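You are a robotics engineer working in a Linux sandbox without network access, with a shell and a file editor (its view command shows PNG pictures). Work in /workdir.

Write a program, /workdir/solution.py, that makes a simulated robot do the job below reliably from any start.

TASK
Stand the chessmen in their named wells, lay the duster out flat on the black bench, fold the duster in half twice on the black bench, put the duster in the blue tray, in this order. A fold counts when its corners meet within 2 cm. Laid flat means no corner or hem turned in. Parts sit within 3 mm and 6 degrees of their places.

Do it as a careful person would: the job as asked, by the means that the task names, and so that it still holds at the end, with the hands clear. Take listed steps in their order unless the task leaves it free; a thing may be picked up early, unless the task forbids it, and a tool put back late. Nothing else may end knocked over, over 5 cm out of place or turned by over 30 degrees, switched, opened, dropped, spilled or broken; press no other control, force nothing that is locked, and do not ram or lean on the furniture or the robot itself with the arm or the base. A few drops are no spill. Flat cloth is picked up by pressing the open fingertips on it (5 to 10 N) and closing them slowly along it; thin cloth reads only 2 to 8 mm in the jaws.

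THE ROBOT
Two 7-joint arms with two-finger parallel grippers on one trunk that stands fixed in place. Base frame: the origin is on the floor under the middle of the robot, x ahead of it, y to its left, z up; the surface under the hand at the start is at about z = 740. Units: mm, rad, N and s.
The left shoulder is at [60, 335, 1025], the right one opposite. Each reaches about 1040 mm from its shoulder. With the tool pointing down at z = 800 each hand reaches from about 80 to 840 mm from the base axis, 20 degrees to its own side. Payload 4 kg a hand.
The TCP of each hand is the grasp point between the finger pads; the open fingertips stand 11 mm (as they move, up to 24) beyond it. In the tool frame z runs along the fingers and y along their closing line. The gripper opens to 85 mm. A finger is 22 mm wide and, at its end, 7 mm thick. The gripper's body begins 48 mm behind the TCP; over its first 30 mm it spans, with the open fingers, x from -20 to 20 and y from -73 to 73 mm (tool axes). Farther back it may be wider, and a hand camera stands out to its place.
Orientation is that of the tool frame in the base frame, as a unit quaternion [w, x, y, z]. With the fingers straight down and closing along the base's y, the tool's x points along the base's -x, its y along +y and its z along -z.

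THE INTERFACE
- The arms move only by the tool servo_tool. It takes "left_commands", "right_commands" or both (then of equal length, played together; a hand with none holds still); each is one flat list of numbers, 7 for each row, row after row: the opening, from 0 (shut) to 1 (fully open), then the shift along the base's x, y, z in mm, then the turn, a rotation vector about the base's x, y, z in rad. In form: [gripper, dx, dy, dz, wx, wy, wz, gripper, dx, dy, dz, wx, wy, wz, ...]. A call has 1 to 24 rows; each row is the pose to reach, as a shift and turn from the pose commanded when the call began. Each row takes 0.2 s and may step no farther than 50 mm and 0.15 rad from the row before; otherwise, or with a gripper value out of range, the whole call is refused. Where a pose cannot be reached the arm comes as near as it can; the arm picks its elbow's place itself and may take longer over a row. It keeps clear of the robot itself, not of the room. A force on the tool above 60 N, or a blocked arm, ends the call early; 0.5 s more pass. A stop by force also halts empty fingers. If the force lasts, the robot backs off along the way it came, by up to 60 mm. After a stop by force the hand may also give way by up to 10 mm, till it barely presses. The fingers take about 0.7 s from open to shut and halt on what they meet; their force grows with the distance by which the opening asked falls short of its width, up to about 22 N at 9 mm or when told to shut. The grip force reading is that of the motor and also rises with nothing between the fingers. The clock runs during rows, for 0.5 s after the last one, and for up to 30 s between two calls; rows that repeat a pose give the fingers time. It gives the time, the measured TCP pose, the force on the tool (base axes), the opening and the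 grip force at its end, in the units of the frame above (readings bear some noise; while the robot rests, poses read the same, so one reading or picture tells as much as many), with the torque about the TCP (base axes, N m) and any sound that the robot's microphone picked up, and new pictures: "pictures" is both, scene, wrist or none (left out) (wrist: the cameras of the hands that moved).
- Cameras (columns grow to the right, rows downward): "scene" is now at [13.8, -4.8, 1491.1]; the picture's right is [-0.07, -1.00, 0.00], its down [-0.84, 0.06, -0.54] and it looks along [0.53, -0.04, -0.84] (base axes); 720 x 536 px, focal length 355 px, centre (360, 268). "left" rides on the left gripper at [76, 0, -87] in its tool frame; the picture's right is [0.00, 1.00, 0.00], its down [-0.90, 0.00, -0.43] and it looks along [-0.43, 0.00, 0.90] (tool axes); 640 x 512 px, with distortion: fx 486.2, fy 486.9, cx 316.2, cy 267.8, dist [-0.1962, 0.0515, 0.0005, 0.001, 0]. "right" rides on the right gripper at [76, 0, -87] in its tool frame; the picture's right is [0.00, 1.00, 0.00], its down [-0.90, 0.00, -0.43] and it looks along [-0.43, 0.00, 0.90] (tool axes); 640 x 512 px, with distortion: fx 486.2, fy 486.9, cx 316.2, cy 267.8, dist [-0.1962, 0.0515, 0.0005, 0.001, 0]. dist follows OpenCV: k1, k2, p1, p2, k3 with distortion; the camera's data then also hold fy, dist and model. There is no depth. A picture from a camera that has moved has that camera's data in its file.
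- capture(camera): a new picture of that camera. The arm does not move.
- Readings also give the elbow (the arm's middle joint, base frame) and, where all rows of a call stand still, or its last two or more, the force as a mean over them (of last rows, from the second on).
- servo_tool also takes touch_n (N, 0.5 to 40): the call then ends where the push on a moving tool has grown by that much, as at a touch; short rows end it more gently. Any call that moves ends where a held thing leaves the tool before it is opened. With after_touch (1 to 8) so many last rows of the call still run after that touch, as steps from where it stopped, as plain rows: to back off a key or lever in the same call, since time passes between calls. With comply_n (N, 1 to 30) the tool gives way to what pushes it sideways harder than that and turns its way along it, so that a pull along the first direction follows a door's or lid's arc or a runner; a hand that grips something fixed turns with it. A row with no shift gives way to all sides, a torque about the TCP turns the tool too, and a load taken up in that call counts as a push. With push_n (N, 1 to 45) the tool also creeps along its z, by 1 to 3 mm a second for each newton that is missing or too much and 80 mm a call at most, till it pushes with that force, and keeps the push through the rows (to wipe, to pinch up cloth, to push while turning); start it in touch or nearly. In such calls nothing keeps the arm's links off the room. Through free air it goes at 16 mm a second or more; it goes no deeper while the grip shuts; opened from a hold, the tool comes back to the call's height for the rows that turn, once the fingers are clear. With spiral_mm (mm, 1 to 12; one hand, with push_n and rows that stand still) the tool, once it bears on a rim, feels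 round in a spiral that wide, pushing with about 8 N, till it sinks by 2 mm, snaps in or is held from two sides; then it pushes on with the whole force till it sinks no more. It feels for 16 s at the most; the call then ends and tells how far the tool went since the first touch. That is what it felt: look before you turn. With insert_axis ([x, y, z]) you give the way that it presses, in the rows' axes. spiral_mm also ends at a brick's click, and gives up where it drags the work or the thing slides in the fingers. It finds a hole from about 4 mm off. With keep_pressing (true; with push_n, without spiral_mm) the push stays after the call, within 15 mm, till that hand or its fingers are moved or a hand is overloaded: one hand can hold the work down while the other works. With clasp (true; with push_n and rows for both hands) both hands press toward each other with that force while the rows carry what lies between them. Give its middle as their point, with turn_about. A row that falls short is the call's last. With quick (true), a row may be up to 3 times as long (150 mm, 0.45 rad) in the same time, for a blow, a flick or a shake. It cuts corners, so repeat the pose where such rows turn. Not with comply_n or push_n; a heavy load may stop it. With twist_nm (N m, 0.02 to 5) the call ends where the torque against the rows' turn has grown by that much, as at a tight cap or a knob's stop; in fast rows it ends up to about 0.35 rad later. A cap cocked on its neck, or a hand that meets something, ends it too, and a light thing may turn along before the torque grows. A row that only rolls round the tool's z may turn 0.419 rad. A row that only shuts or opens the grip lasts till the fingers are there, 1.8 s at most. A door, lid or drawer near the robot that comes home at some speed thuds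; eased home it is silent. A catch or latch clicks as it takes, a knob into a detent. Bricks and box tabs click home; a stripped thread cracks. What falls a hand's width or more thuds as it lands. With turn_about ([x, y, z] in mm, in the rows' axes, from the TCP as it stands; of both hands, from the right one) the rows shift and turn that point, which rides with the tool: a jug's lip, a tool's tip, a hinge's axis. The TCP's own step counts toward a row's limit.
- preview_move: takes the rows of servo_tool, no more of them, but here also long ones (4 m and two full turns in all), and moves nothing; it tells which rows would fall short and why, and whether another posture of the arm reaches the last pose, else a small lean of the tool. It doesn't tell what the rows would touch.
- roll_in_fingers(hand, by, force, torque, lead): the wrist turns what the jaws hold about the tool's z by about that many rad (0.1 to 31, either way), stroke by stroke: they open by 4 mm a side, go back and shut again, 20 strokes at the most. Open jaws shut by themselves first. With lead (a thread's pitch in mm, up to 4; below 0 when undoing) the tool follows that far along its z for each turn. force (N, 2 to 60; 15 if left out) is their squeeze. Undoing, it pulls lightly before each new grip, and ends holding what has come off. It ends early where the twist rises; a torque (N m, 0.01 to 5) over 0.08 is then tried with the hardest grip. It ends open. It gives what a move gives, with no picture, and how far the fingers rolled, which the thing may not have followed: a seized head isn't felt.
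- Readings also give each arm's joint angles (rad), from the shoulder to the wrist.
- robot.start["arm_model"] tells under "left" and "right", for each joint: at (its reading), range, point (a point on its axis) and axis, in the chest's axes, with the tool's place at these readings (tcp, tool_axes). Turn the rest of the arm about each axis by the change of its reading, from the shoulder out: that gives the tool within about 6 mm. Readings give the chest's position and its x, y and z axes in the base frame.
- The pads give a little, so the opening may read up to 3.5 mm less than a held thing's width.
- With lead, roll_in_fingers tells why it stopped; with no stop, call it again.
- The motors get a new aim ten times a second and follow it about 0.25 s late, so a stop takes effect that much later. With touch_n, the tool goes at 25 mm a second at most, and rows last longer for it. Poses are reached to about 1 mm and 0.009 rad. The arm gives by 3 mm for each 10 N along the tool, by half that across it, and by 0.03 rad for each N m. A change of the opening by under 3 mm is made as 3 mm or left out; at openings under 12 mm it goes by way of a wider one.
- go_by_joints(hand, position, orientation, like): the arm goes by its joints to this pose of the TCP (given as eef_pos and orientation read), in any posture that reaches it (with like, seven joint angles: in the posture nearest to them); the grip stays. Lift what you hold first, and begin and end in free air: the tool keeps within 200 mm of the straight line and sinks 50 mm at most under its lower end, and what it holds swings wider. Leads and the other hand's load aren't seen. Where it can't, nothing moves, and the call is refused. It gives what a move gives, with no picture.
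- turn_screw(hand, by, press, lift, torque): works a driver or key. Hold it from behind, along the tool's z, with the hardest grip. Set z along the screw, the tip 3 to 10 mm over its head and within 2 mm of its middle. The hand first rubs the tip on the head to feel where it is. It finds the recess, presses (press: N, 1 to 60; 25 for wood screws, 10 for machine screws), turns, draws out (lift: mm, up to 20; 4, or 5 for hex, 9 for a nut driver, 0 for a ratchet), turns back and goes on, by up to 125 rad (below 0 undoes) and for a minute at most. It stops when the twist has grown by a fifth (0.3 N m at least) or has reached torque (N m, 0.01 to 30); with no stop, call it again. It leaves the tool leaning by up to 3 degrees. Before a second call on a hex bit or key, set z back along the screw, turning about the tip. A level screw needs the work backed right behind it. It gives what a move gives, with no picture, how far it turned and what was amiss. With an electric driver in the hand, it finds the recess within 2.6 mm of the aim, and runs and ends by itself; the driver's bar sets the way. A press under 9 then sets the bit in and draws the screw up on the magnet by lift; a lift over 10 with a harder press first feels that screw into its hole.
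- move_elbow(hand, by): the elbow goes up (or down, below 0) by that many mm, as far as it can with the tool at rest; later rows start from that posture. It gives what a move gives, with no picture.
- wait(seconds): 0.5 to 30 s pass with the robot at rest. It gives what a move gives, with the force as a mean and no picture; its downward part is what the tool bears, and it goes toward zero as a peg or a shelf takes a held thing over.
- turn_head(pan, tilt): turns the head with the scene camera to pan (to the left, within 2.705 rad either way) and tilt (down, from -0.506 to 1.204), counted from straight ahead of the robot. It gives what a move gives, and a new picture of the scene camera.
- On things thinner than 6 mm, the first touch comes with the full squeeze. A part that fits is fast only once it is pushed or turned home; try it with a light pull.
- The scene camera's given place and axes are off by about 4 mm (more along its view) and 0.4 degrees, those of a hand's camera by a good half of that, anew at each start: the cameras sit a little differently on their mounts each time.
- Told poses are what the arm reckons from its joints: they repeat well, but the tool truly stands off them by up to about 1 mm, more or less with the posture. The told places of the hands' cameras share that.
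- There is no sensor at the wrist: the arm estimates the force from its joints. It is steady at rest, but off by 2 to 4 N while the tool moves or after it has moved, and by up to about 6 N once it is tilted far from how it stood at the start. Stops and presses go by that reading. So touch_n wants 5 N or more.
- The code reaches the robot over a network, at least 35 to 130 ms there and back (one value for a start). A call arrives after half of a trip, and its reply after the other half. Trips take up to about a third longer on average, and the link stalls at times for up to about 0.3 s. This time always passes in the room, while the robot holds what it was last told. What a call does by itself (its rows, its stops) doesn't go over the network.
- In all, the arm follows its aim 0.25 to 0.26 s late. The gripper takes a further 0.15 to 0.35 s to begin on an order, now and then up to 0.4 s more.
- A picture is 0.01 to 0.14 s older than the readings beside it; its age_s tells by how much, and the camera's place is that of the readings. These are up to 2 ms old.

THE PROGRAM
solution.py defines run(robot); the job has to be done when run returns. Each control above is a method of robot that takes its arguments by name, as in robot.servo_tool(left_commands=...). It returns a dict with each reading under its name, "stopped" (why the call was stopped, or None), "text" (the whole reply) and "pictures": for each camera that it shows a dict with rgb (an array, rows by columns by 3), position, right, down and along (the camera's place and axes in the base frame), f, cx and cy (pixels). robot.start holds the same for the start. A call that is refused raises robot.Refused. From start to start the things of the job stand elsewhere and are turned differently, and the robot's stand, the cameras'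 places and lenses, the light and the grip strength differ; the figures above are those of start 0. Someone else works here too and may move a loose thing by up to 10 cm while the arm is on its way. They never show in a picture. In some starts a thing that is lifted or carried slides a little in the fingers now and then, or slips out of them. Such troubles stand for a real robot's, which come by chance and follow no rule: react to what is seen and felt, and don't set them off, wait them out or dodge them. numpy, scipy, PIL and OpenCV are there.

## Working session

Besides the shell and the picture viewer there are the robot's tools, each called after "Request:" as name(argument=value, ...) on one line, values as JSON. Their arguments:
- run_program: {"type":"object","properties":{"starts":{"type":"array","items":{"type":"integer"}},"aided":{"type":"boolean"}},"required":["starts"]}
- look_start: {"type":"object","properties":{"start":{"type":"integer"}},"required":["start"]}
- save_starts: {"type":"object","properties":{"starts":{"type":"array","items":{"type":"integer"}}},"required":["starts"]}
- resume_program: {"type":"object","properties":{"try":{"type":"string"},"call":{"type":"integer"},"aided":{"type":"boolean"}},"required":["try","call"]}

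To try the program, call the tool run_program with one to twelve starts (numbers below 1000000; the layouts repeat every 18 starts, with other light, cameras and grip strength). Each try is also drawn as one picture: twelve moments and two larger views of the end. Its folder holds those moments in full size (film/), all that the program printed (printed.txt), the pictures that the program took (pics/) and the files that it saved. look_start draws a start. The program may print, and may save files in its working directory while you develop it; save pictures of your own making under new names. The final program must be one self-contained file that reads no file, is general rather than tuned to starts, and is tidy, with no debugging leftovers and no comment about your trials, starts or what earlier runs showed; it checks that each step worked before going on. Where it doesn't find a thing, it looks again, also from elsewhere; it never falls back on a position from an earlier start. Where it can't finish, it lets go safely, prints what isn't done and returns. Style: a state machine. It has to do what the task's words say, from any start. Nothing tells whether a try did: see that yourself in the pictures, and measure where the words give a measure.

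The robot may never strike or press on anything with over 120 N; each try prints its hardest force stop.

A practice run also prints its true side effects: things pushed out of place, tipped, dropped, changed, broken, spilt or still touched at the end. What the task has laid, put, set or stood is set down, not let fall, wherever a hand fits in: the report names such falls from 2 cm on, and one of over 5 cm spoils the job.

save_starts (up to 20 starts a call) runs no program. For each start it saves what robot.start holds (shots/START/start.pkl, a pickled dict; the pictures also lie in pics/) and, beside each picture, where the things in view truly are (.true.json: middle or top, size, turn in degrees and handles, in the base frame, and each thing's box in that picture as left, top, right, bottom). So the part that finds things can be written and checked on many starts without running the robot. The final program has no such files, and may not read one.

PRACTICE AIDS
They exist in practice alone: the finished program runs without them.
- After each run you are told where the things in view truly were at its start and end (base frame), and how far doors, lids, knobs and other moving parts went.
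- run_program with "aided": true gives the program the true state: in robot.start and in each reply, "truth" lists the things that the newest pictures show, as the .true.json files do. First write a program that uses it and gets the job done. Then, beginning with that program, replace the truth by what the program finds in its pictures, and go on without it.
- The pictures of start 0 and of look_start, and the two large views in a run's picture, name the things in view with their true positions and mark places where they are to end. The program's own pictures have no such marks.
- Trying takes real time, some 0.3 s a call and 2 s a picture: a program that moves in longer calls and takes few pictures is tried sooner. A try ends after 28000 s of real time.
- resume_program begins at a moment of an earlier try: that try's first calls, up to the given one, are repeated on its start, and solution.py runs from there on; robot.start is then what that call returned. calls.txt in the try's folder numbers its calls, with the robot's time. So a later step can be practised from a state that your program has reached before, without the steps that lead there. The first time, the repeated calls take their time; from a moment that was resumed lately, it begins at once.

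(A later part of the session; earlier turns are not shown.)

```bash
cd /workdir && cat dev/gaps.py dev/snaps.py dev/zoom.py dev/seq2.py; python3 dev/gaps.py 061 second_fold; python3 dev/gaps.py 061 square_up; grep -h "arch \|hang " runs/061_start*/log.txt | grep -v snap | head -120
```

```text
import re,sys,glob,json,numpy as np
want=sys.argv[2] if len(sys.argv)>2 else 'second_fold'
for f in sorted(glob.glob(f'runs/{sys.argv[1]}_start*/log.txt'),key=lambda f:int(f.split('start')[1].split('/')[0])):
    L=open(f).read().splitlines(); st=None; hang=''
    for i,l in enumerate(L):
        w=l.split()
        if not w: continue
        if w[0]=='STATE' and w[1]!='examine': st=w[1]
        if w[0]=='hang': hang=' '.join(w[4:])
        if w[0]=='scan' and w[1]!='by' and st==want:
            C=np.array(json.loads(re.search(r'\[\[.*\]\]',l).group())); D=np.linalg.norm(C[:,None]-C,axis=2)
            u=[x for x in L[i:i+12] if 'untidy' in x][:1]
            ref=np.append(np.median(C[:,:2],0),740) if want!='first_fold' else np.array([0,0,740])
            print(f[9:-8],'scan',w[1],hang,'gap',round(D.max() if want!='first_fold' else np.sort(D,1)[:,1].max()),(C-ref).round().astype(int).tolist(),u and u[0][11:]); st=None
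import sys,glob,cv2,numpy as np
# snaps.py RUN [pattern]: one row per start with the snapshots and the scans after folds
rows=[]
for d in sorted(glob.glob(f'runs/{sys.argv[1]}*'),key=lambda f:int(f.split('start')[1])):
    F=[f for f in sorted(glob.glob(d+'/snap*.png')) if len(sys.argv)<3 or any(k in f for k in sys.argv[2].split(','))]
    for f in F:
        im=cv2.imread(f); cv2.putText(im,d.split('start')[1],(3,194),0,.6,(0,255,0),2); rows.append(im)
n=6; rows=rows[:48]
while len(rows)%n: rows.append(rows[0]*0)
cv2.imwrite('pics/m.png',np.vstack([np.hstack(rows[i:i+n]) for i in range(0,len(rows),n)]))
import sys; sys.path.insert(0,'dev')
import lib; from lib import *
lib._LOG.append(open('/dev/null','w'))
# zoom.py RUN_startS:scan ... : enlarged picture and heights
ims=[]; half=int(sys.argv[1])
for a in sys.argv[2:]:
    run,n=a.split(':'); views,hidden,c,t=load_scan(f'runs/{run}/scan{int(n):02d}.pkl'); s=Shape(Stereo(views,hidden),c)
    im=draw_shape(s,views,np.array(t['own_corners']),half=half); im=cv2.resize(im,(380,760),interpolation=cv2.INTER_CUBIC); cv2.putText(im,a,(3,16),0,.55,(255,255,255),2); ims.append(im)
sheet(ims,min(len(ims),5))
import re,sys,glob,json,numpy as np,cv2
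# seq2.py RUN_startS[:first-last] ...: the scans in order, with the step that led to each
ims=[]
for arg in sys.argv[1:]:
    name,*r=arg.split(':'); lo,hi=map(int,r[0].split('-')) if r else (0,99); d=f'runs/{name}/'; info=[]
    for l in open(d+'log.txt'):
        w=l.split()
        if not w: continue
        if w[0]=='STATE' and w[1] not in('examine','spread'): info=[w[1][:6]]
        if w[0]=='spread': info=[w[3]]
        if w[0]=='stretched' and info: info+=[f'w{float(w[1]):.0f} T{float(w[2]):.1f} o{w[3]},{w[4]}']
        if w[:2]==['fit','in']: info+=[f'f{w[2]},{float(w[3]):.0f}']
        if w[0]=='scan' and w[1]!='by':
            if lo<=int(w[1])<=hi:
                a=cv2.imread(d+f'scan{int(w[1]):02d}.png'); im=cv2.resize(np.vstack([a[20:420,20:-20],a[460:-20,20:-20]]),(228,456),interpolation=cv2.INTER_AREA); im=cv2.copyMakeBorder(im,30,0,0,0,0)
                cv2.putText(im,f'{name[9:]}-{w[1]} a{float(w[3])*100:.0f} '+' '.join(info[:1]+info[2:]),(3,12),0,.45,(255,255,255),1);cv2.putText(im,' '.join(info[1:2]),(3,27),0,.45,(255,255,255),1); ims.append(im)
            info=[]
n=min(8,len(ims))
while len(ims)%n: ims.append(ims[0]*0)
cv2.imwrite('pics/m.png',np.vstack([np.hstack(ims[i:i+n]) for i in range(0,len(ims),n)]))
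start8 scan 11 [568.5, -46.0] 0 0.2 -3 gap 12 [[8, 0, 1], [0, 0, 2], [0, 2, 3], [-2, -6, 5]] [0.15, 0.07, 0.33, 0.39, 0.18, 0.78, -0.04] [145.9, 145.0, 145.5, 147.6]
start8 scan 23 [568.5, -46.0] 0 0.2 16 gap 35 [[-10, -16, 1], [0, 16, 1], [0, 18, 4], [8, -16, 0]] [4.22, 0.34, 1.53, 1.46, 1.62, 2.26, -0.43] [139.7, 149.5, 151.5, 178.1]
start8 scan 37 [568.5, -46.0] 0 0.2 16 gap 30 [[4, -24, 1], [0, -2, 1], [0, 2, 1], [0, 6, 3]] [-0.01, 0.25, 0.55, 0.33, 0.34, 1.35, 0.15] [146.4, 141.5, 145.2, 144.3]
start19 scan 13 [512.5, 44.0] 0 0.2 2 gap 13 [[4, 4, 1], [4, -3, 8], [-8, -2, 2], [-4, 2, 1]] [0.38, 0.25, 0.31, 0.51, 0.27, 0.8, -0.13] [148.7, 141.4, 148.4, 149.3]
start19 scan 28 [512.5, 44.0] 0 0.2 3 gap 20 [[1, 2, 9], [-3, -8, 2], [-1, 0, 1], [15, 0, 1]] [0.12, 0.2, 0.19, 0.3, 0.24, 1.48, 0.12] [142.4, 142.5, 147.4, 145.5]
start23 scan 10 [526.5, -40.0] 0 0.2 0 gap 18 [[10, -6, 1], [2, 0, 4], [-6, 2, 2], [-2, 0, 1]] [1.06, 0.24, 0.89, 1.43, 0.45, 1.12, -0.1] [154.4, 146.9, 141.7, 144.8]
start33 scan 11 [526.5, -40.0] 0 0.2 -1 gap 15 [[0, 1, 2], [-4, 2, 1], [0, -2, 1], [10, -1, 1]] [0.35, 0.14, 0.35, 0.53, 0.41, 0.91, -0.14] [149.1, 149.1, 146.0, 143.8]
start34 scan 9 [524.5, -38.0] 0 0.2 14 gap 8 [[-1, 5, 1], [-2, -1, 1], [1, -2, 4], [2, 1, 1]] [0.81, 0.21, 0.37, 0.62, 0.32, 0.54, -0.19] [152.6, 147.6, 142.4, 147.6]
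start40 scan 13 [486.5, -47.0] 0 0.2 1 gap 57 [[-40, -28, 1], [-2, 1, 1], [2, 3, 2], [10, -1, 1]] [5.06, 0.29, 4.2, 5.9, 1.42, 1.56, -0.65] [140.7, 143.1, 184.4, 156.6]
start40 scan 33 [486.5, -47.0] 0 0.2 6 gap 20 [[0, 2, 3], [-4, 0, 2], [0, 0, 1], [16, 0, 1]] [0.63, 0.24, 0.3, 0.44, 0.38, 1.56, -0.03] [141.7, 146.4, 151.2, 145.1]
start42 scan 9 [470.5, -38.0] 0 0.2 16 gap 15 [[11, -4, 1], [2, 0, 4], [-4, 0, 1], [-2, 2, 1]] [0.81, 0.07, 0.85, 0.97, 0.33, 1.07, -0.35] [152.6, 151.9, 145.1, 147.9]
start42 scan 30 [470.5, -38.0] 0 0.2 17 gap 46 [[22, -9, 1], [20, 12, 4], [-20, -6, 10], [-21, 6, 7]] [1.37, 0.2, 1.19, 0.63, 0.25, 2.34, -0.18] [142.4, 156.8, 145.6, 148.4]
start43 scan 26 [516.5, -40.0] 0 0.2 0 gap 19 [[16, 1, 1], [2, 1, 4], [-2, -2, 3], [-4, -1, 2]] [0.55, 0.03, 0.38, 0.58, 0.32, 0.87, -0.16] [147.1, 150.6, 145.8, 146.3]
start45 scan 10 [530.5, -5.0] 0 0.2 2 gap 17 [[0, 1, 1], [-5, -3, 1], [0, 2, 4], [12, -1, 1]] [0.67, 0.28, 0.55, 0.91, 0.43, 1.32, -0.01] [140.9, 143.7, 151.5, 147.4]
start46 scan 12 [550.5, -5.0] 0 0.2 0 gap 15 [[11, 1, 1], [-2, 0, 1], [-4, 0, 3], [2, 0, 9]] [0.58, 0.05, 0.3, 0.21, 0.31, 0.41, -0.23] [149.1, 145.5, 150.8, 146.4]
start46 scan 25 [550.5, -5.0] 0 0.2 6 gap 24 [[-2, 0, 1], [20, 0, 1], [2, 0, 2], [-2, -4, 1]] [0.54, 0.07, 0.23, 0.32, 0.33, 1.28, -0.19] [145.1, 146.4, 150.6, 148.4]
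start8 scan 12 [568.5, -74.0] 0 0.2 7 gap 12 [[3, 0, 1], [0, 0, 2], [0, 4, 2], [-5, -8, 5]] [0.44, 0.04, 0.55, 0.84, 0.07, 1.29, -0.13] [145.9, 147.0, 145.7, 149.8]
start8 scan 13 [568.5, -24.0] 0 0 3 gap 33 [[2, 0, 1], [-2, 0, 2], [-2, 2, 2], [22, -20, 5]] [0.4, 0.2, 0.37, 0.52, 0.19, 2.63, -0.12] [149.5, 147.0, 142.5, 149.3]
start19 scan 14 [512.5, 66.0] 0 0 7 gap 20 [[3, 5, 1], [3, -7, 17], [-9, -3, 2], [-3, 3, 1]] [0.85, 0.16, 0.6, 0.96, 0.34, 1.08, -0.15] [152.9, 147.5, 143.3, 145.3]
start19 scan 15 [512.5, 66.0] 0 0 0 gap 21 [[4, 6, 1], [4, -8, 17], [-8, -3, 2], [-4, 3, 1]] [0.88, 0.13, 0.51, 0.88, 0.41, 1.11, -0.16] [148.2, 144.0, 144.5, 153.1]
start19 scan 16 [512.5, 66.0] 0 0 1 gap 21 [[4, 6, 1], [3, -8, 17], [-8, -3, 2], [-3, 3, 1]] [0.94, 0.1, 0.59, 0.96, 0.41, 1.13, -0.2] [148.5, 144.4, 144.8, 153.6]
start19 scan 17 [512.5, 66.0] 0 0 0 gap 19 [[3, 3, 1], [4, -8, 17], [-5, 0, 2], [-3, 0, 1]] [0.28, 0.18, 0.36, 0.48, 0.27, 1.15, -0.03] [148.0, 144.5, 142.9, 148.6]
start19 scan 29 [512.5, 66.0] 0 0 10 gap 10 [[-2, 2, 8], [-2, -6, 2], [2, 4, 2], [2, -2, 1]] [-0.09, 0.14, 0.35, 0.27, 0.16, 2.05, 0.07] [143.7, 145.8, 144.5, 145.7]
start23 scan 11 [526.5, -62.0] 0 0.2 -11 gap 8 [[3, -5, 1], [0, 1, 4], [0, 2, 2], [-1, -1, 1]] [0.6, 0.15, 0.4, 0.6, 0.23, 0.88, -0.09] [151.0, 143.5, 143.6, 148.2]
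start33 scan 12 [526.5, -62.0] 0 0.2 -9 gap 7 [[-1, 0, 3], [-2, 0, 2], [1, -6, 2], [1, 0, 1]] [0.29, 0.07, 0.2, 0.31, 0.15, 0.54, -0.11] [148.6, 145.0, 146.3, 146.6]
start34 scan 10 [524.5, -60.0] 0 0.2 -7 gap 9 [[0, 4, 2], [-2, -2, 2], [1, -5, 4], [0, 2, 1]] [1.06, 0.18, 0.38, 0.66, 0.4, 0.58, -0.23] [154.4, 148.6, 142.9, 145.6]
start34 scan 11 [524.5, -60.0] 0 0.2 -4 gap 5 [[2, 1, 2], [-2, -1, 2], [0, -3, 4], [0, 1, 1]] [0.67, 0.14, 0.37, 0.57, 0.18, 0.71, -0.12] [151.5, 146.1, 143.8, 145.8]
start40 scan 34 [486.5, -25.0] 0 0.2 9 gap 35 [[-1, 2, 5], [-3, -2, 5], [1, 2, 1], [2, -33, 1]] [0.13, 0.11, 0.24, 0.37, 0.23, 1.23, -0.02] [145.4, 144.4, 146.1, 147.5]
start40 scan 35 [486.5, -25.0] 0 0.2 5 gap 9 [[0, 2, 7], [-2, -2, 7], [2, 2, 2], [0, -4, 1]] [0.19, 0.11, 0.36, 0.54, 0.19, 1.99, -0.08] [146.7, 144.3, 147.9, 147.5]
start43 scan 27 [516.5, -12.0] 0 0.2 -11 gap 8 [[3, 5, 1], [0, 0, 5], [0, -1, 4], [-3, 0, 4]] [0.6, 0.23, 0.51, 0.76, 0.25, 0.63, -0.09] [151.0, 146.5, 141.9, 147.0]
start45 scan 11 [530.5, 17.0] 0 0 7 gap 8 [[2, 3, 2], [-2, -1, 2], [-2, 1, 3], [2, -5, 1]] [0.6, 0.24, 0.35, 0.51, 0.26, 0.53, -0.07] [151.0, 145.3, 141.6, 147.1]
start46 scan 13 [550.5, 17.0] 0 0.2 7 gap 46 [[14, 4, 1], [-2, 2, 1], [-4, -2, 5], [2, -40, 9]] [0.47, 0.69, 1.02, 0.71, 0.44, 3.2, 0.63] [140.3, 137.9, 132.7, 150.1]
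 hang 1.59 0.32 2 [462.0, -34.5] -90 0.5 2
 hang 1.63 0.32 2 [462.0, -34.5] -90 0.5 -1
 hang 4.26 0.48 2 [512.5, 44.0] 0 0.2 2
  arch 54 23.75
 hang 1.75 0.48 1 [512.5, 66.0] 0 0 7
 hang 1.58 0.48 1 [512.5, 66.0] 0 0 0
 hang 1.59 0.48 1 [512.5, 66.0] 0 0 1
 hang 1.59 0.48 1 [512.5, 66.0] 0 0 0
 hang 1.7 0.32 2 [462.0, -34.5] -90 0.5 2
 hang 4.24 0.48 2 [512.5, 44.0] 0 0.2 3
  arch 54 41.25
 hang 1.75 0.48 1 [512.5, 66.0] 0 0 10
 hang 1.63 0.29 2 [476.0, 38.5] 90 0.5 1
 hang 3.41 0.37 2 [526.5, -40.0] 0 0.2 0
  arch 54 46.25
 hang 1.23 0.37 1 [526.5, -62.0] 0 0.2 -11
 hang 1.82 0 1 [544.6, -401.4] 0 0.1 -1
 hang 1.82 0 1 [544.6, -401.4] 0 0.1 -1
 hang 1.82 0.44 2 [476.0, 38.5] 90 0.5 0
 hang 3.45 0.38 2 [526.5, -40.0] 0 0.2 -1
  arch 54 22.5
 hang 1.22 0.38 1 [526.5, -62.0] 0 0.2 -9
 hang 1.9 0 1 [545.5, -352.2] 0 0.1 -3
 hang 3.16 1.36 2 [501.3, -36.1] 75 0.5 75
 hang 3.58 0.37 2 [524.5, -38.0] 0 0.2 14
  arch 54 32.5
 hang 1.2 0.37 1 [524.5, -60.0] 0 0.2 -7
 hang 1.17 0.37 1 [524.5, -60.0] 0 0.2 -4
 hang 1.43 0 1 [544.1, -501.4] 0 0.1 -1
 hang 2.49 0.56 2 [471.0, -125.5] -90 0.1 -1
 hang 4.22 0.49 2 [486.5, -47.0] 0 0.2 1
  arch 54 20.0
 hang 2.4 0.56 2 [471.0, -125.5] -90 0.1 0
 hang 4.29 0.49 2 [486.5, -47.0] 0 0.2 6
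  arch 54 20.0
 hang 1.33 0.49 1 [486.5, -25.0] 0 0.2 9
 hang 1.29 0.49 1 [486.5, -25.0] 0 0.2 5
 hang 3.07 1.2 2 [463.5, -27.0] 75 0.5 73
 hang 4.72 0.72 2 [470.5, -38.0] 0 0.2 16
  arch 54 20.0
 hang 1.79 0.72 1 [470.5, -60.0] 0 0.2 -12
 hang 2.09 0.54 1 [520.5, -110.0] 0 0.2 0
 hang 1.93 0.72 1 [470.5, -60.0] 0 0.2 3
 hang 2.26 0.72 1 [470.5, -60.0] 0 0.2 6
 hang 3.05 1.21 2 [463.5, -27.0] 75 0.5 74
 hang 3.06 1.21 2 [463.5, -27.0] 75 0.5 73
 hang 4.81 0.72 2 [470.5, -38.0] 0 0.2 17
  arch 54 10.0
  arch 66 13.75
  arch 78 15.0
 hang 1.59 0.35 2 [466.0, 38.5] 90 0.5 0
 hang 3.56 0.42 2 [516.5, -40.0] 0 0.2 0
  arch 54 17.5
  arch 66 65.0
 hang 1.28 0.46 1 [516.5, -12.0] 0 0.2 -11
 hang 1.65 0 1 [544.2, -451.8] 0 0.1 -2
 hang 1.48 0.19 2 [480.0, -55.5] -90 0.5 1
 hang 3.37 0.2 2 [530.5, -5.0] 0 0.2 2
  arch 54 22.5
 hang 1.34 0.2 1 [530.5, 17.0] 0 0 7
 hang 1.87 0 1 [545.2, -308.1] 0 0.1 1
 hang 2.79 0.59 2 [500.0, -83.5] -90 0.3 0
 hang 3.39 0.68 2 [550.5, -5.0] 0 0.2 0
  arch 54 23.75
 hang 1.96 0.68 1 [550.5, 17.0] 0 0.2 7
 hang 2.63 0.59 2 [500.0, -83.5] -90 0.3 0
 hang 3.49 0.68 2 [550.5, -5.0] 0 0.2 6
  arch 54 36.25
 hang 1.97 0.68 1 [550.5, 17.0] 0 0.2 8
 hang 4.43 1.41 2 [518.0, -174.5] -90 0.5 0
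 hang 3.67 0.97 2 [568.5, -46.0] 0 0.2 -3
  arch 54 58.75
 hang 2.11 1.12 1 [568.5, -74.0] 0 0.2 7
 hang 2.07 0.97 1 [568.5, -24.0] 0 0 3
 hang 4.66 2.33 2 [538.7, -153.8] -105 0.3 75
 hang 3.77 0.97 2 [568.5, -46.0] 0 0.2 16
  arch 54 28.75
 hang 4.67 2.33 2 [538.7, -153.8] -105 0.3 75
 hang 3.81 0.97 2 [568.5, -46.0] 0 0.2 16
  arch 54 26.25
```

```bash
cd /workdir && python3 dev/zoom.py 110 061_start8:11 061_start8:12 061_start8:13 061_start8:23 061_start8:37 061_start40:13 061_start40:33 061_start40:34 061_start40:35 061_start42:30 && cp pics/m.png pics/a.png && python3 dev/snaps.py 061_start8 arch,caught,hang,laid,scooped && cp pics/m.png pics/b.png
```

```text
(no output)
```

View /workdir/pics/a.png

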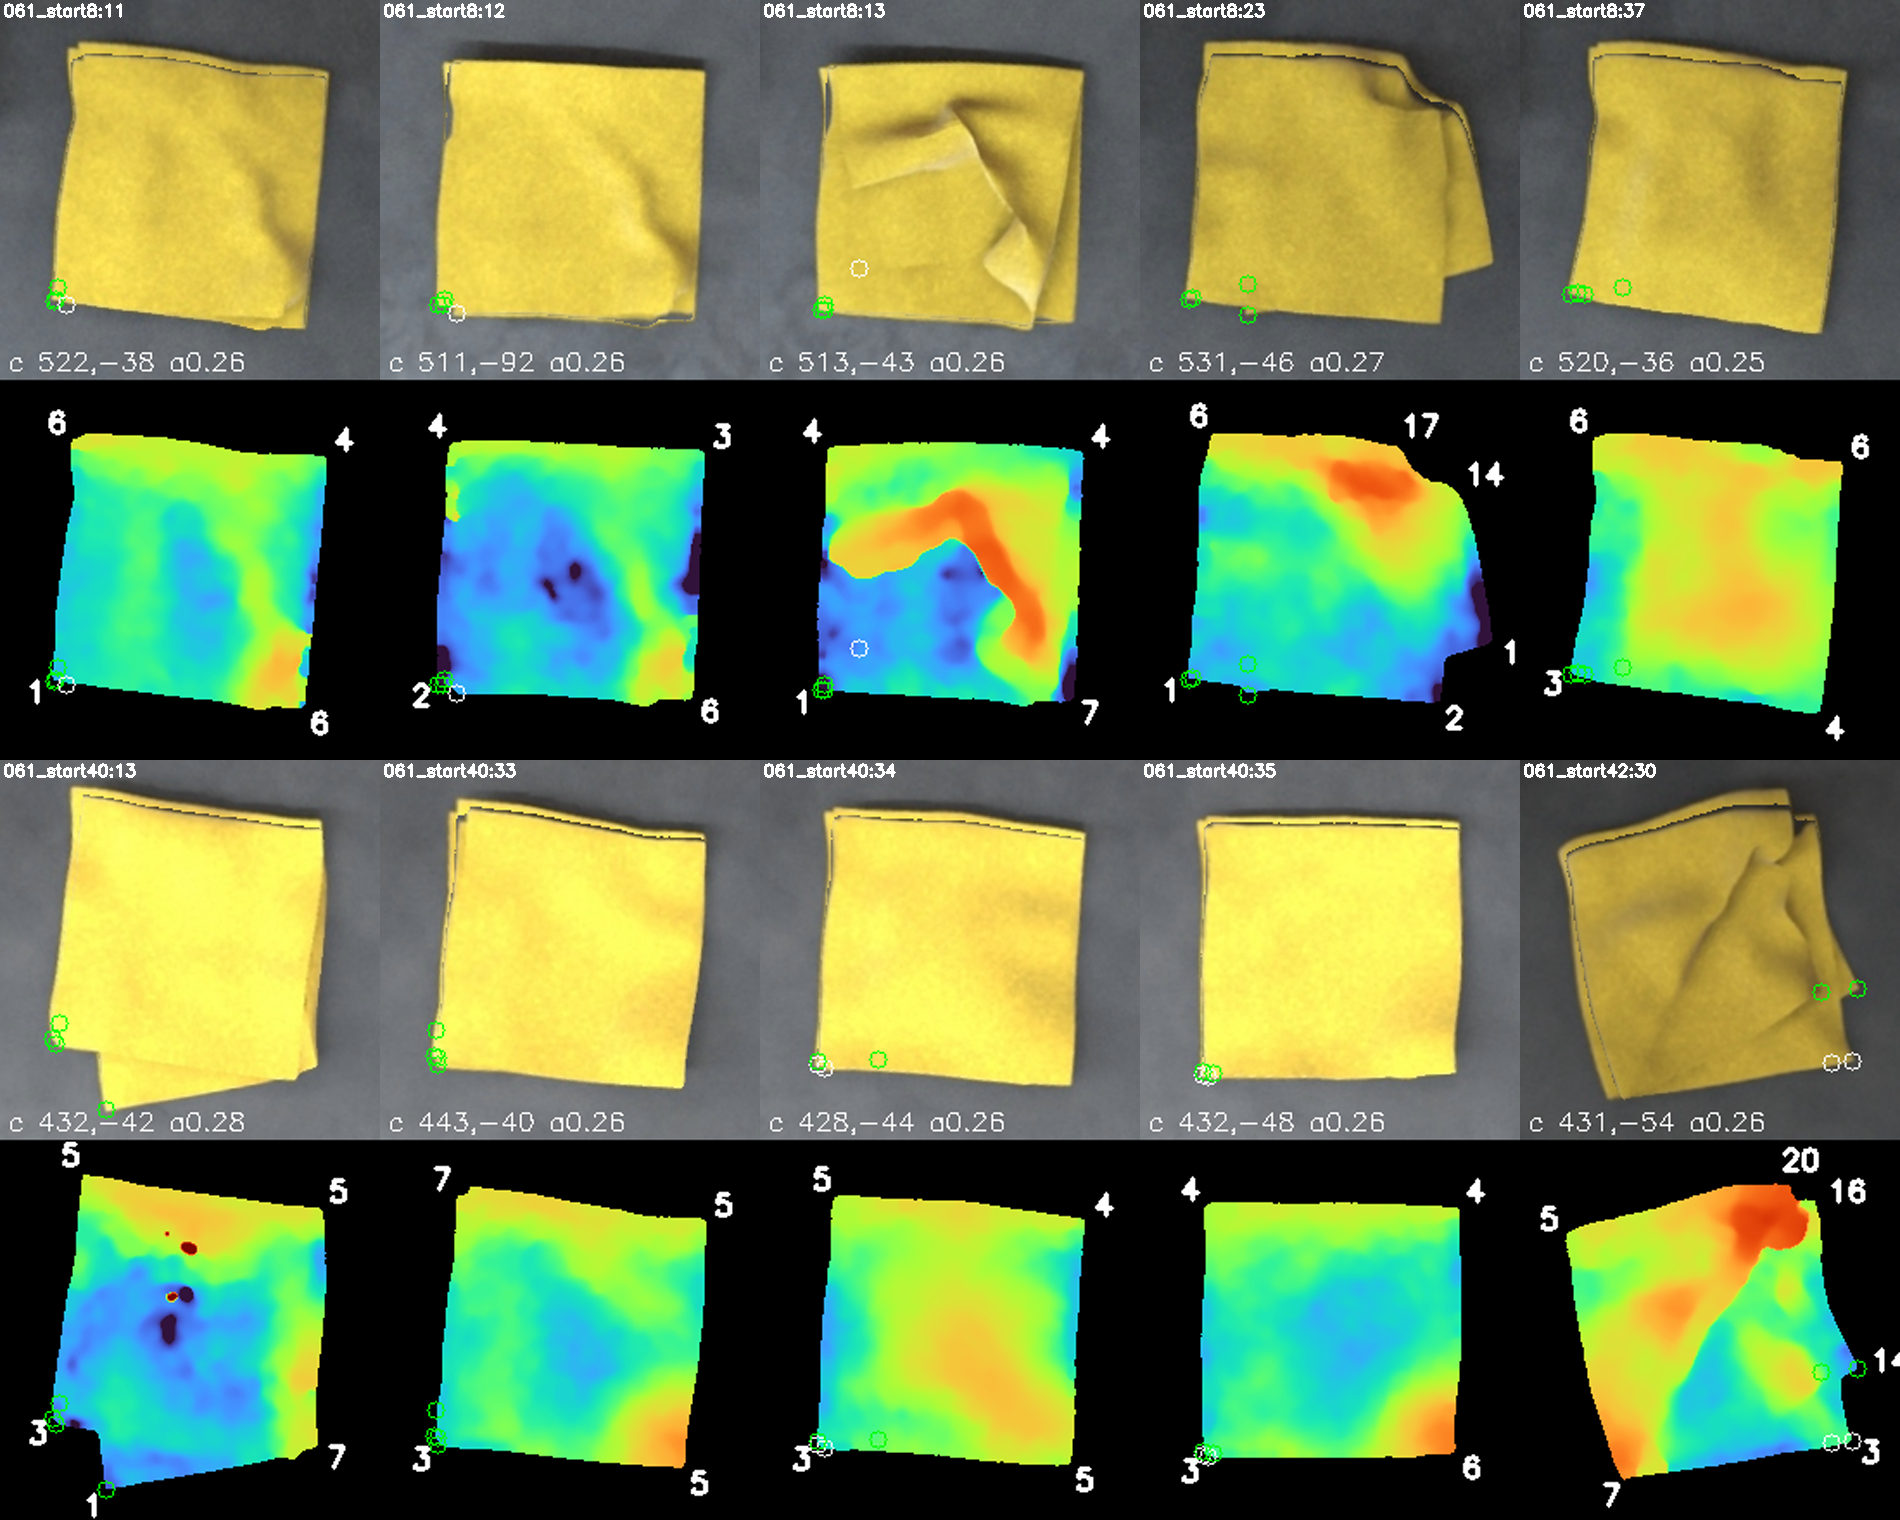

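View /workdir/pics/b.png

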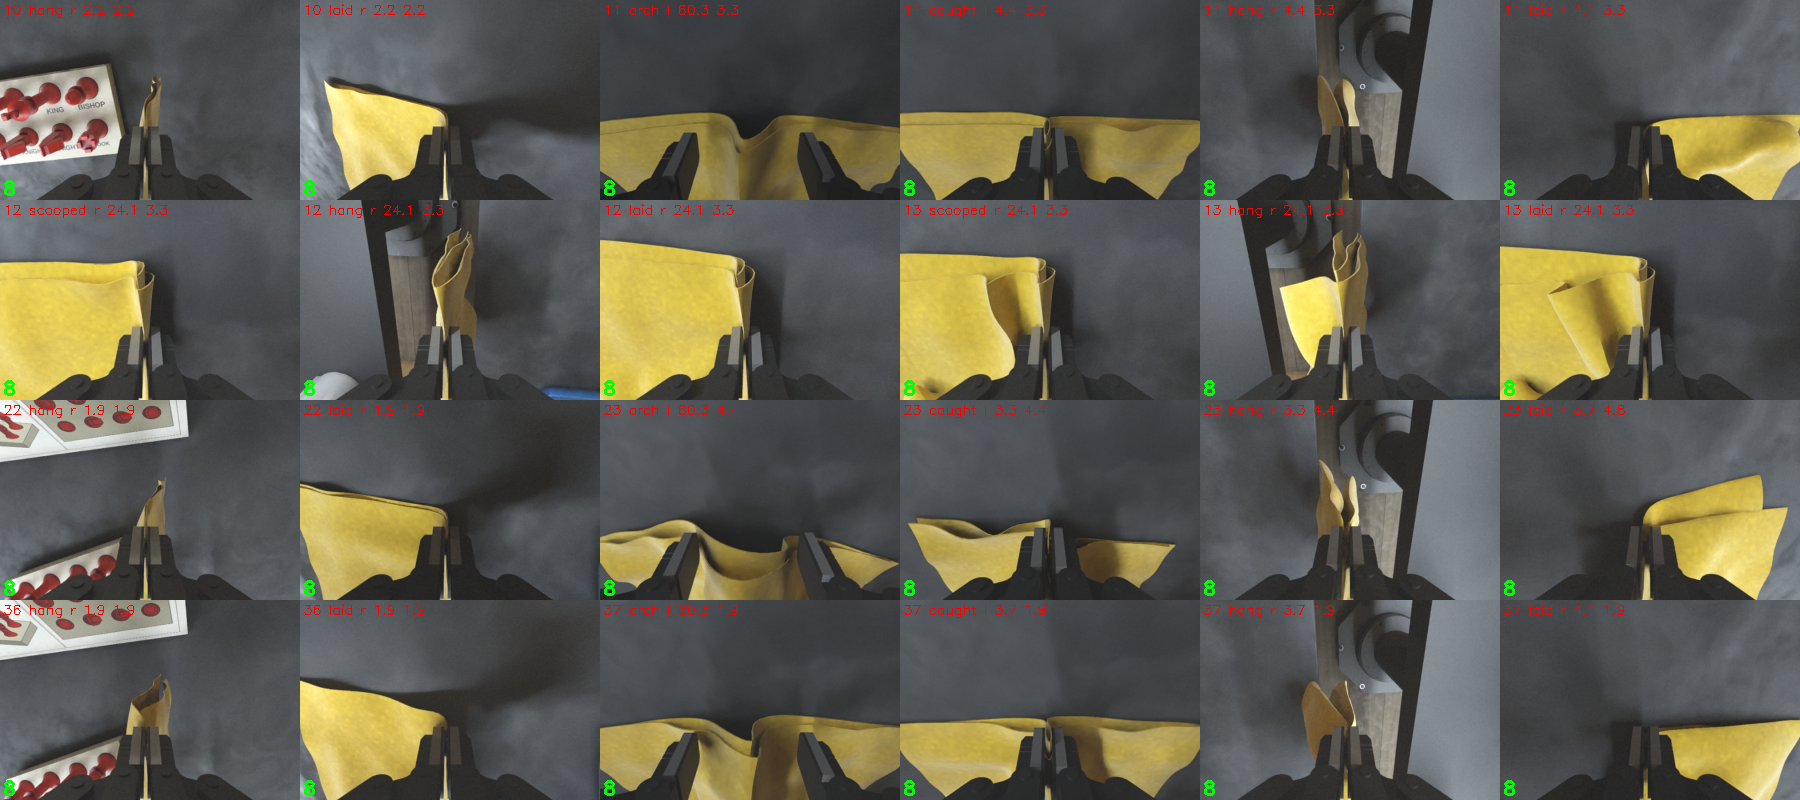

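```bash
cd /workdir && grep -n "SETBACK" runs/061_start{0,30,40,46}/log.txt | cut -c1-330; for s in 0 30 40; do echo == $s; awk -F'|' '{ if ($0 ~ /(force|block|stopp)/) print substr($0,1,330)}' runs/061_start$s/trace.txt; done; grep -n "^lane" runs/061_start{0,30,40,8,42}/log.txt
```

```text
runs/061_start0/log.txt:145:SETBACK Setback('the rook is not where it was') t 284.0 call 193
runs/061_start0/log.txt:254:SETBACK Setback('there is no room to lay the duster down') t 506.6 call 322
runs/061_start30/log.txt:190:SETBACK Setback('there is no room to lay the duster down') t 337.7 call 237
runs/061_start30/log.txt:213:SETBACK Setback('there is no room to lay the duster down') t 408.1 call 274
runs/061_start30/log.txt:252:SETBACK Setback('the left hand did not arrive: out of reach') t 523.7 call 329
runs/061_start30/log.txt:344:SETBACK Setback('the left hand did not arrive: out of reach') t 811.1 call 466
runs/061_start30/log.txt:535:SETBACK Setback('there is no room to lay the duster down') t 1465.1 call 794
runs/061_start30/log.txt:557:SETBACK Setback('there is no room to lay the duster down') t 1548.5 call 846
runs/061_start30/log.txt:579:SETBACK Setback('there is no room to lay the duster down') t 1633.9 call 889
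runs/061_start30/log.txt:602:SETBACK Setback('there is no room to lay the duster down') t 1713.3 call 931
runs/061_start40/log.txt:119:SETBACK Setback('the left hand did not arrive: stopped in row 4 (left hand): the held thing left the tool; the commanded pose is now the measured one') t 261.2 call 160
runs/061_start40/log.txt:145:SETBACK Setback('the left hand did not arrive: stopped in row 6 (left hand): the held thing left the tool; the commanded pose is now the measured one') t 291.1 call 179
runs/061_start40/log.txt:277:SETBACK Setback('there is no room to lay the duster down') t 538.7 call 352
runs/061_start46/log.txt:172:SETBACK Setback('the stand is not where it was') t 318.6 call 224
runs/061_start46/log.txt:578:SETBACK Setback('the fingers did not get all the layers') t 1581.1 call 902
== 0
110 184.5 servo_t touch_n=7 |l 617.9 149.7 823.6 F 0.5 -0.3 2.2 o 22.4 q 0.3 0.9 -0.2 1.3 0.3 1.0 1.5 |r 380.1 -479.4 1059.5 F -0.9 -1.6 0.8 o 85.2 q -0.7 0.1 -0.3 1.7 0.0 1.3 2.0 stopped in row 6 (left hand): the force on the tool changed by as much
129 207.4 servo_t touch_n=7 |l 628.4 199.0 810.6 F -0.5 -0.9 3.1 o 20.4 q 0.2 0.9 -0.1 1.2 0.2 1.0 1.1 |r 380.1 -479.4 1059.5 F -1.6 -1.9 0.9 o 85.2 q -0.7 0.1 -0.3 1.7 0.0 1.3 2.0 stopped in row 6 (left hand): the force on the tool changed by as much
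148 229.3 servo_t touch_n=7 |l 598.3 51.9 810.2 F -0.8 -0.6 2.3 o 20.8 q 0.4 0.9 -0.3 1.2 0.4 1.1 1.3 |r 380.1 -479.4 1059.5 F 0.6 -1.0 0.6 o 85.2 q -0.7 0.1 -0.3 1.7 0.0 1.3 2.0 stopped in row 6 (left hand): the force on the tool changed by as much
216 319.9 servo_t touch_n=7 |l 572.9 210.3 812.3 F 0.1 -1.9 3.1 o 22.8 q 0.2 0.8 -0.2 1.5 0.3 0.9 1.2 |r 380.1 -479.4 1059.5 F -1.6 -0.4 -0.6 o 85.2 q -0.7 0.1 -0.3 1.7 0.0 1.3 2.0 stopped in row 6 (left hand): the force on the tool changed by as much
235 341.0 servo_t touch_n=7 |l 543.8 62.7 812.1 F -2.2 0.1 1.6 o 22.4 q 0.5 0.9 -0.3 1.4 0.6 1.1 1.0 |r 380.1 -479.4 1059.5 F -1.0 -1.9 0.4 o 85.2 q -0.7 0.1 -0.3 1.7 0.0 1.3 2.0 stopped in row 6 (left hand): the force on the tool changed by as much
640 1079.6 servo_t |l 569.6 32.7 930.8 F 3.3 2.4 3.8 o 48.0 q 0.4 0.7 -0.2 1.2 0.1 1.2 0.7 |r 590.8 -228.7 902.9 F 0.8 -2.7 0.1 o 85.2 q -0.0 0.7 -0.3 1.4 0.1 1.1 -1.8 stopped in row 5 (right hand): the force on the tool passed its limit 
== 30
60 101.9 servo_t touch_n=7 |l 615.1 66.6 827.7 F 0.1 0.9 1.1 o 22.1 q 0.2 0.9 -0.4 1.2 0.2 1.0 -2.1 |r 380.4 -478.8 1059.4 F 0.7 -1.4 -1.0 o 85.1 q -1.3 0.3 -1.1 1.7 0.2 1.4 1.8 stopped in row 6 (left hand): the force on the tool changed by as much
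80 128.2 servo_t touch_n=7 |l 617.6 116.0 824.0 F 1.8 -0.5 2.8 o 22.1 q 0.0 1.1 -1.0 1.2 1.0 1.4 0.9 |r 380.4 -478.8 1059.4 F -0.8 -1.0 0.1 o 85.1 q -1.3 0.3 -1.1 1.7 0.2 1.4 1.8 stopped in row 6 (left hand): the force on the tool changed by as much
99 150.1 servo_t touch_n=7 |l 620.2 165.3 810.7 F 0.8 -1.4 1.8 o 20.7 q -0.1 1.1 -1.0 1.3 1.0 1.3 0.9 |r 380.4 -478.8 1059.4 F -0.9 -0.7 1.6 o 85.1 q -1.3 0.3 -1.1 1.7 0.2 1.4 1.8 stopped in row 6 (left hand): the force on the tool changed by as much
118 173.4 servo_t touch_n=7 |l 611.0 16.8 810.5 F 0.3 -0.8 2.3 o 20.7 q 0.2 1.2 -1.0 1.0 1.0 1.4 0.9 |r 380.4 -478.8 1059.4 F 0.4 -1.3 -1.0 o 85.1 q -1.3 0.3 -1.1 1.7 0.2 1.4 1.8 stopped in row 6 (left hand): the force on the tool changed by as much
137 195.2 servo_t touch_n=7 |l 561.7 119.3 817.9 F -0.5 -0.3 2.8 o 13.2 q -0.0 1.0 -0.9 1.4 0.9 1.2 0.6 |r 380.4 -478.8 1059.4 F 0.6 -1.3 -1.2 o 85.1 q -1.3 0.3 -1.1 1.7 0.2 1.4 1.8 stopped in row 6 (left hand): the force on the tool changed by as much
157 222.0 servo_t touch_n=7 |l 558.9 69.5 817.3 F -0.6 -0.5 1.7 o 13.2 q 0.1 1.1 -0.9 1.3 0.9 1.3 0.5 |r 380.4 -478.8 1059.4 F -0.4 0.1 -1.2 o 85.1 q -1.3 0.3 -1.1 1.7 0.2 1.4 1.8 stopped in row 6 (left hand): the force on the tool changed by as much
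176 243.4 servo_t touch_n=7 |l 564.5 170.3 812.1 F -0.7 -0.4 1.4 o 22.7 q -0.2 1.0 -1.0 1.5 1.0 1.2 1.0 |r 380.4 -478.8 1059.4 F -0.1 -2.0 0.8 o 85.1 q -1.3 0.3 -1.1 1.7 0.2 1.4 1.8 stopped in row 6 (left hand): the force on the tool changed by as much
195 265.1 servo_t touch_n=7 |l 556.0 19.7 813.4 F -0.1 -0.7 2.0 o 22.7 q 0.2 1.1 -0.9 1.2 0.9 1.3 0.5 |r 380.4 -478.8 1059.4 F 0.6 -0.8 1.8 o 85.1 q -1.3 0.3 -1.1 1.7 0.2 1.4 1.8 stopped in row 6 (left hand): the force on the tool changed by as much
333 546.8 servo_t touch_n=7 |l 323.1 -165.1 770.9 F -0.7 0.9 0.2 o 22.4 q 1.2 0.9 0.2 1.4 -0.2 0.8 -1.4 |r 475.9 -196.2 780.5 F 1.1 0.4 -1.0 o 2.5 q 0.4 0.7 0.1 1.9 -0.1 0.6 1.3 stopped in row 24 (right hand): the force on the tool changed by as mu
468 817.8 servo_t touch_n=7 |l 313.6 -166.9 884.0 F 1.0 -0.5 2.3 o 2.5 q 1.0 0.7 -0.1 1.3 0.1 1.1 -1.1 |r 465.2 -214.4 1011.5 F 0.9 -1.2 -2.5 o 3.6 q 0.6 0.3 0.4 1.6 -0.1 1.3 -1.4 stopped in row 13 (left hand): the force on the tool changed by as muc
470 829.7 servo_t touch_n=7 |l 311.4 -166.8 884.2 F 0.2 0.1 0.1 o 22.4 q 1.0 0.7 -0.1 1.3 0.1 1.1 -1.1 |r 465.8 -215.1 776.7 F 2.4 -0.5 2.7 o 3.6 q 0.4 0.7 0.1 1.9 -0.2 0.6 -1.4 stopped in row 24 (right hand): the force on the tool changed by as mu
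== 40
89 173.1 servo_t touch_n=7 |l 511.9 163.2 827.6 F 0.6 -0.1 -0.8 o 22.1 q 0.1 0.7 -0.4 1.7 0.5 0.8 1.7 |r 379.8 -478.7 1060.5 F -0.6 0.8 1.3 o 85.2 q -0.2 0.1 0.2 1.7 -0.0 1.3 2.0 stopped in row 6 (left hand): the force on the tool changed by as much
108 197.9 servo_t touch_n=7 |l 562.3 166.3 824.2 F 0.4 -0.6 -0.3 o 22.1 q 0.3 0.8 -0.1 1.4 0.1 1.0 0.1 |r 379.8 -478.7 1060.5 F -0.4 0.7 0.9 o 85.2 q -0.2 0.1 0.2 1.7 -0.0 1.3 2.0 stopped in row 6 (left hand): the force on the tool changed by as much
127 219.6 servo_t touch_n=7 |l 611.9 168.9 810.9 F 0.3 -0.2 -0.4 o 20.8 q 0.3 0.9 -0.0 1.2 0.0 1.1 -0.1 |r 379.8 -478.7 1060.5 F -0.9 2.0 0.8 o 85.2 q -0.2 0.1 0.2 1.7 -0.0 1.3 2.0 stopped in row 6 (left hand): the force on the tool changed by as much
146 244.0 servo_t touch_n=7 |l 461.4 160.9 810.9 F 1.4 -0.9 0.5 o 20.4 q 0.3 0.6 -0.4 2.0 0.9 0.7 1.2 |r 379.8 -478.8 1060.5 F -0.1 1.3 0.4 o 85.2 q -0.2 0.1 0.2 1.7 -0.0 1.3 2.0 stopped in row 6 (left hand): the force on the tool changed by as much
160 261.2 servo_t |l 432.8 313.8 847.0 F 1.1 0.7 -0.2 o 0.0 q 0.0 0.5 -0.1 1.9 0.1 0.8 0.2 |r 379.7 -478.7 1060.5 F 0.0 1.1 0.9 o 85.2 q -0.2 0.1 0.2 1.7 -0.0 1.3 2.0 stopped in row 4 (left hand): the held thing left the tool; the comman
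179 291.1 servo_t |l 512.5 255.6 859.9 F 0.9 -1.3 -0.7 o 0.0 q 0.1 0.6 -0.0 1.6 0.0 1.0 -0.1 |r 379.7 -478.7 1060.6 F 1.1 1.0 0.8 o 85.2 q -0.2 0.1 0.2 1.7 -0.0 1.3 2.0 stopped in row 6 (left hand): the held thing left the tool; the comman
213 340.6 servo_t touch_n=7 |l 559.6 222.3 818.1 F 0.5 -0.8 -0.4 o 12.8 q 0.1 0.8 -0.2 1.5 0.1 1.0 -0.3 |r 379.4 -479.9 1060.5 F -0.8 0.2 -1.1 o 85.2 q -0.2 0.1 0.2 1.7 -0.0 1.3 2.0 stopped in row 6 (left hand): the force on the tool changed by as much
232 362.3 servo_t touch_n=7 |l 510.0 219.6 818.3 F -0.8 -0.2 -1.4 o 12.8 q 0.1 0.7 -0.2 1.7 0.1 0.9 -0.4 |r 379.3 -479.9 1060.5 F -0.6 0.6 -0.7 o 85.2 q -0.2 0.1 0.2 1.7 -0.0 1.3 2.0 stopped in row 7 (left hand): the force on the tool changed by as much
251 383.8 servo_t touch_n=7 |l 608.4 224.7 812.5 F -0.5 -0.3 -0.2 o 22.8 q 0.1 0.9 -0.1 1.3 0.1 1.1 -0.3 |r 379.4 -479.9 1060.5 F -2.1 0.8 -1.2 o 85.2 q -0.2 0.1 0.2 1.7 -0.0 1.3 2.0 stopped in row 6 (left hand): the force on the tool changed by as much
270 403.9 servo_t touch_n=7 |l 459.3 217.3 812.2 F -0.8 -0.1 -0.1 o 22.8 q 0.2 0.6 -0.1 1.8 0.0 0.8 -0.4 |r 379.3 -479.9 1060.5 F -2.3 0.3 -1.0 o 85.2 q -0.2 0.1 0.2 1.7 -0.0 1.3 2.0 stopped in row 6 (left hand): the force on the tool changed by as much
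runs/061_start0/log.txt:206:lane [424.0, -152.0, 0.0] 0.0 -204.0 269.35 0.89
runs/061_start0/log.txt:259:lane [424.0, -152.0, 0.0] 0.0 -204.0 269.35 0.88
runs/061_start30/log.txt:171:lane [416.0, -166.0, 0.0] 0.0 -204.0 224.63 2.0
runs/061_start30/log.txt:195:lane [416.0, -166.0, 0.0] 0.0 -204.0 224.63 2.02
runs/061_start30/log.txt:218:lane [416.0, -166.0, 0.0] 0.0 -204.0 224.63 2.04
runs/061_start30/log.txt:259:lane [416.0, -166.0, 0.0] 0.0 -204.0 224.63 2.02
runs/061_start30/log.txt:351:lane [416.0, -166.0, 0.0] 0.0 -204.0 224.63 2.0
runs/061_start30/log.txt:540:lane [416.0, -166.0, 0.0] 0.0 -204.0 224.63 2.01
runs/061_start30/log.txt:562:lane [416.0, -166.0, 0.0] 0.0 -204.0 224.63 2.01
runs/061_start30/log.txt:584:lane [416.0, -166.0, 0.0] 0.0 -204.0 224.63 2.02
runs/061_start30/log.txt:607:lane [416.0, -166.0, 0.0] 0.0 -204.0 224.63 2.01
runs/061_start40/log.txt:245:lane [436.0, -47.0, 0.0] 0.0 -218.0 232.76 0.65
runs/061_start40/log.txt:282:lane [436.0, -47.0, 0.0] 0.0 -218.0 232.76 0.65
runs/061_start8/log.txt:185:lane [518.0, -96.0, 0.0] 0.0 -190.0 267.35 0.71
runs/061_start42/log.txt:172:lane [470.0, -138.0, 0.0] 0.0 -260.0 263.53 0.39
runs/061_start42/log.txt:319:lane [470.0, -138.0, 0.0] 0.0 -260.0 263.53 0.39
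runs/061_start42/log.txt:339:lane [470.0, -138.0, 0.0] 0.0 -260.0 263.53 0.39
runs/061_start42/log.txt:358:lane [470.0, -138.0, 0.0] 0.0 -260.0 263.53 0.39
runs/061_start42/log.txt:378:lane [470.0, -138.0, 0.0] 0.0 -260.0 263.53 0.39
```

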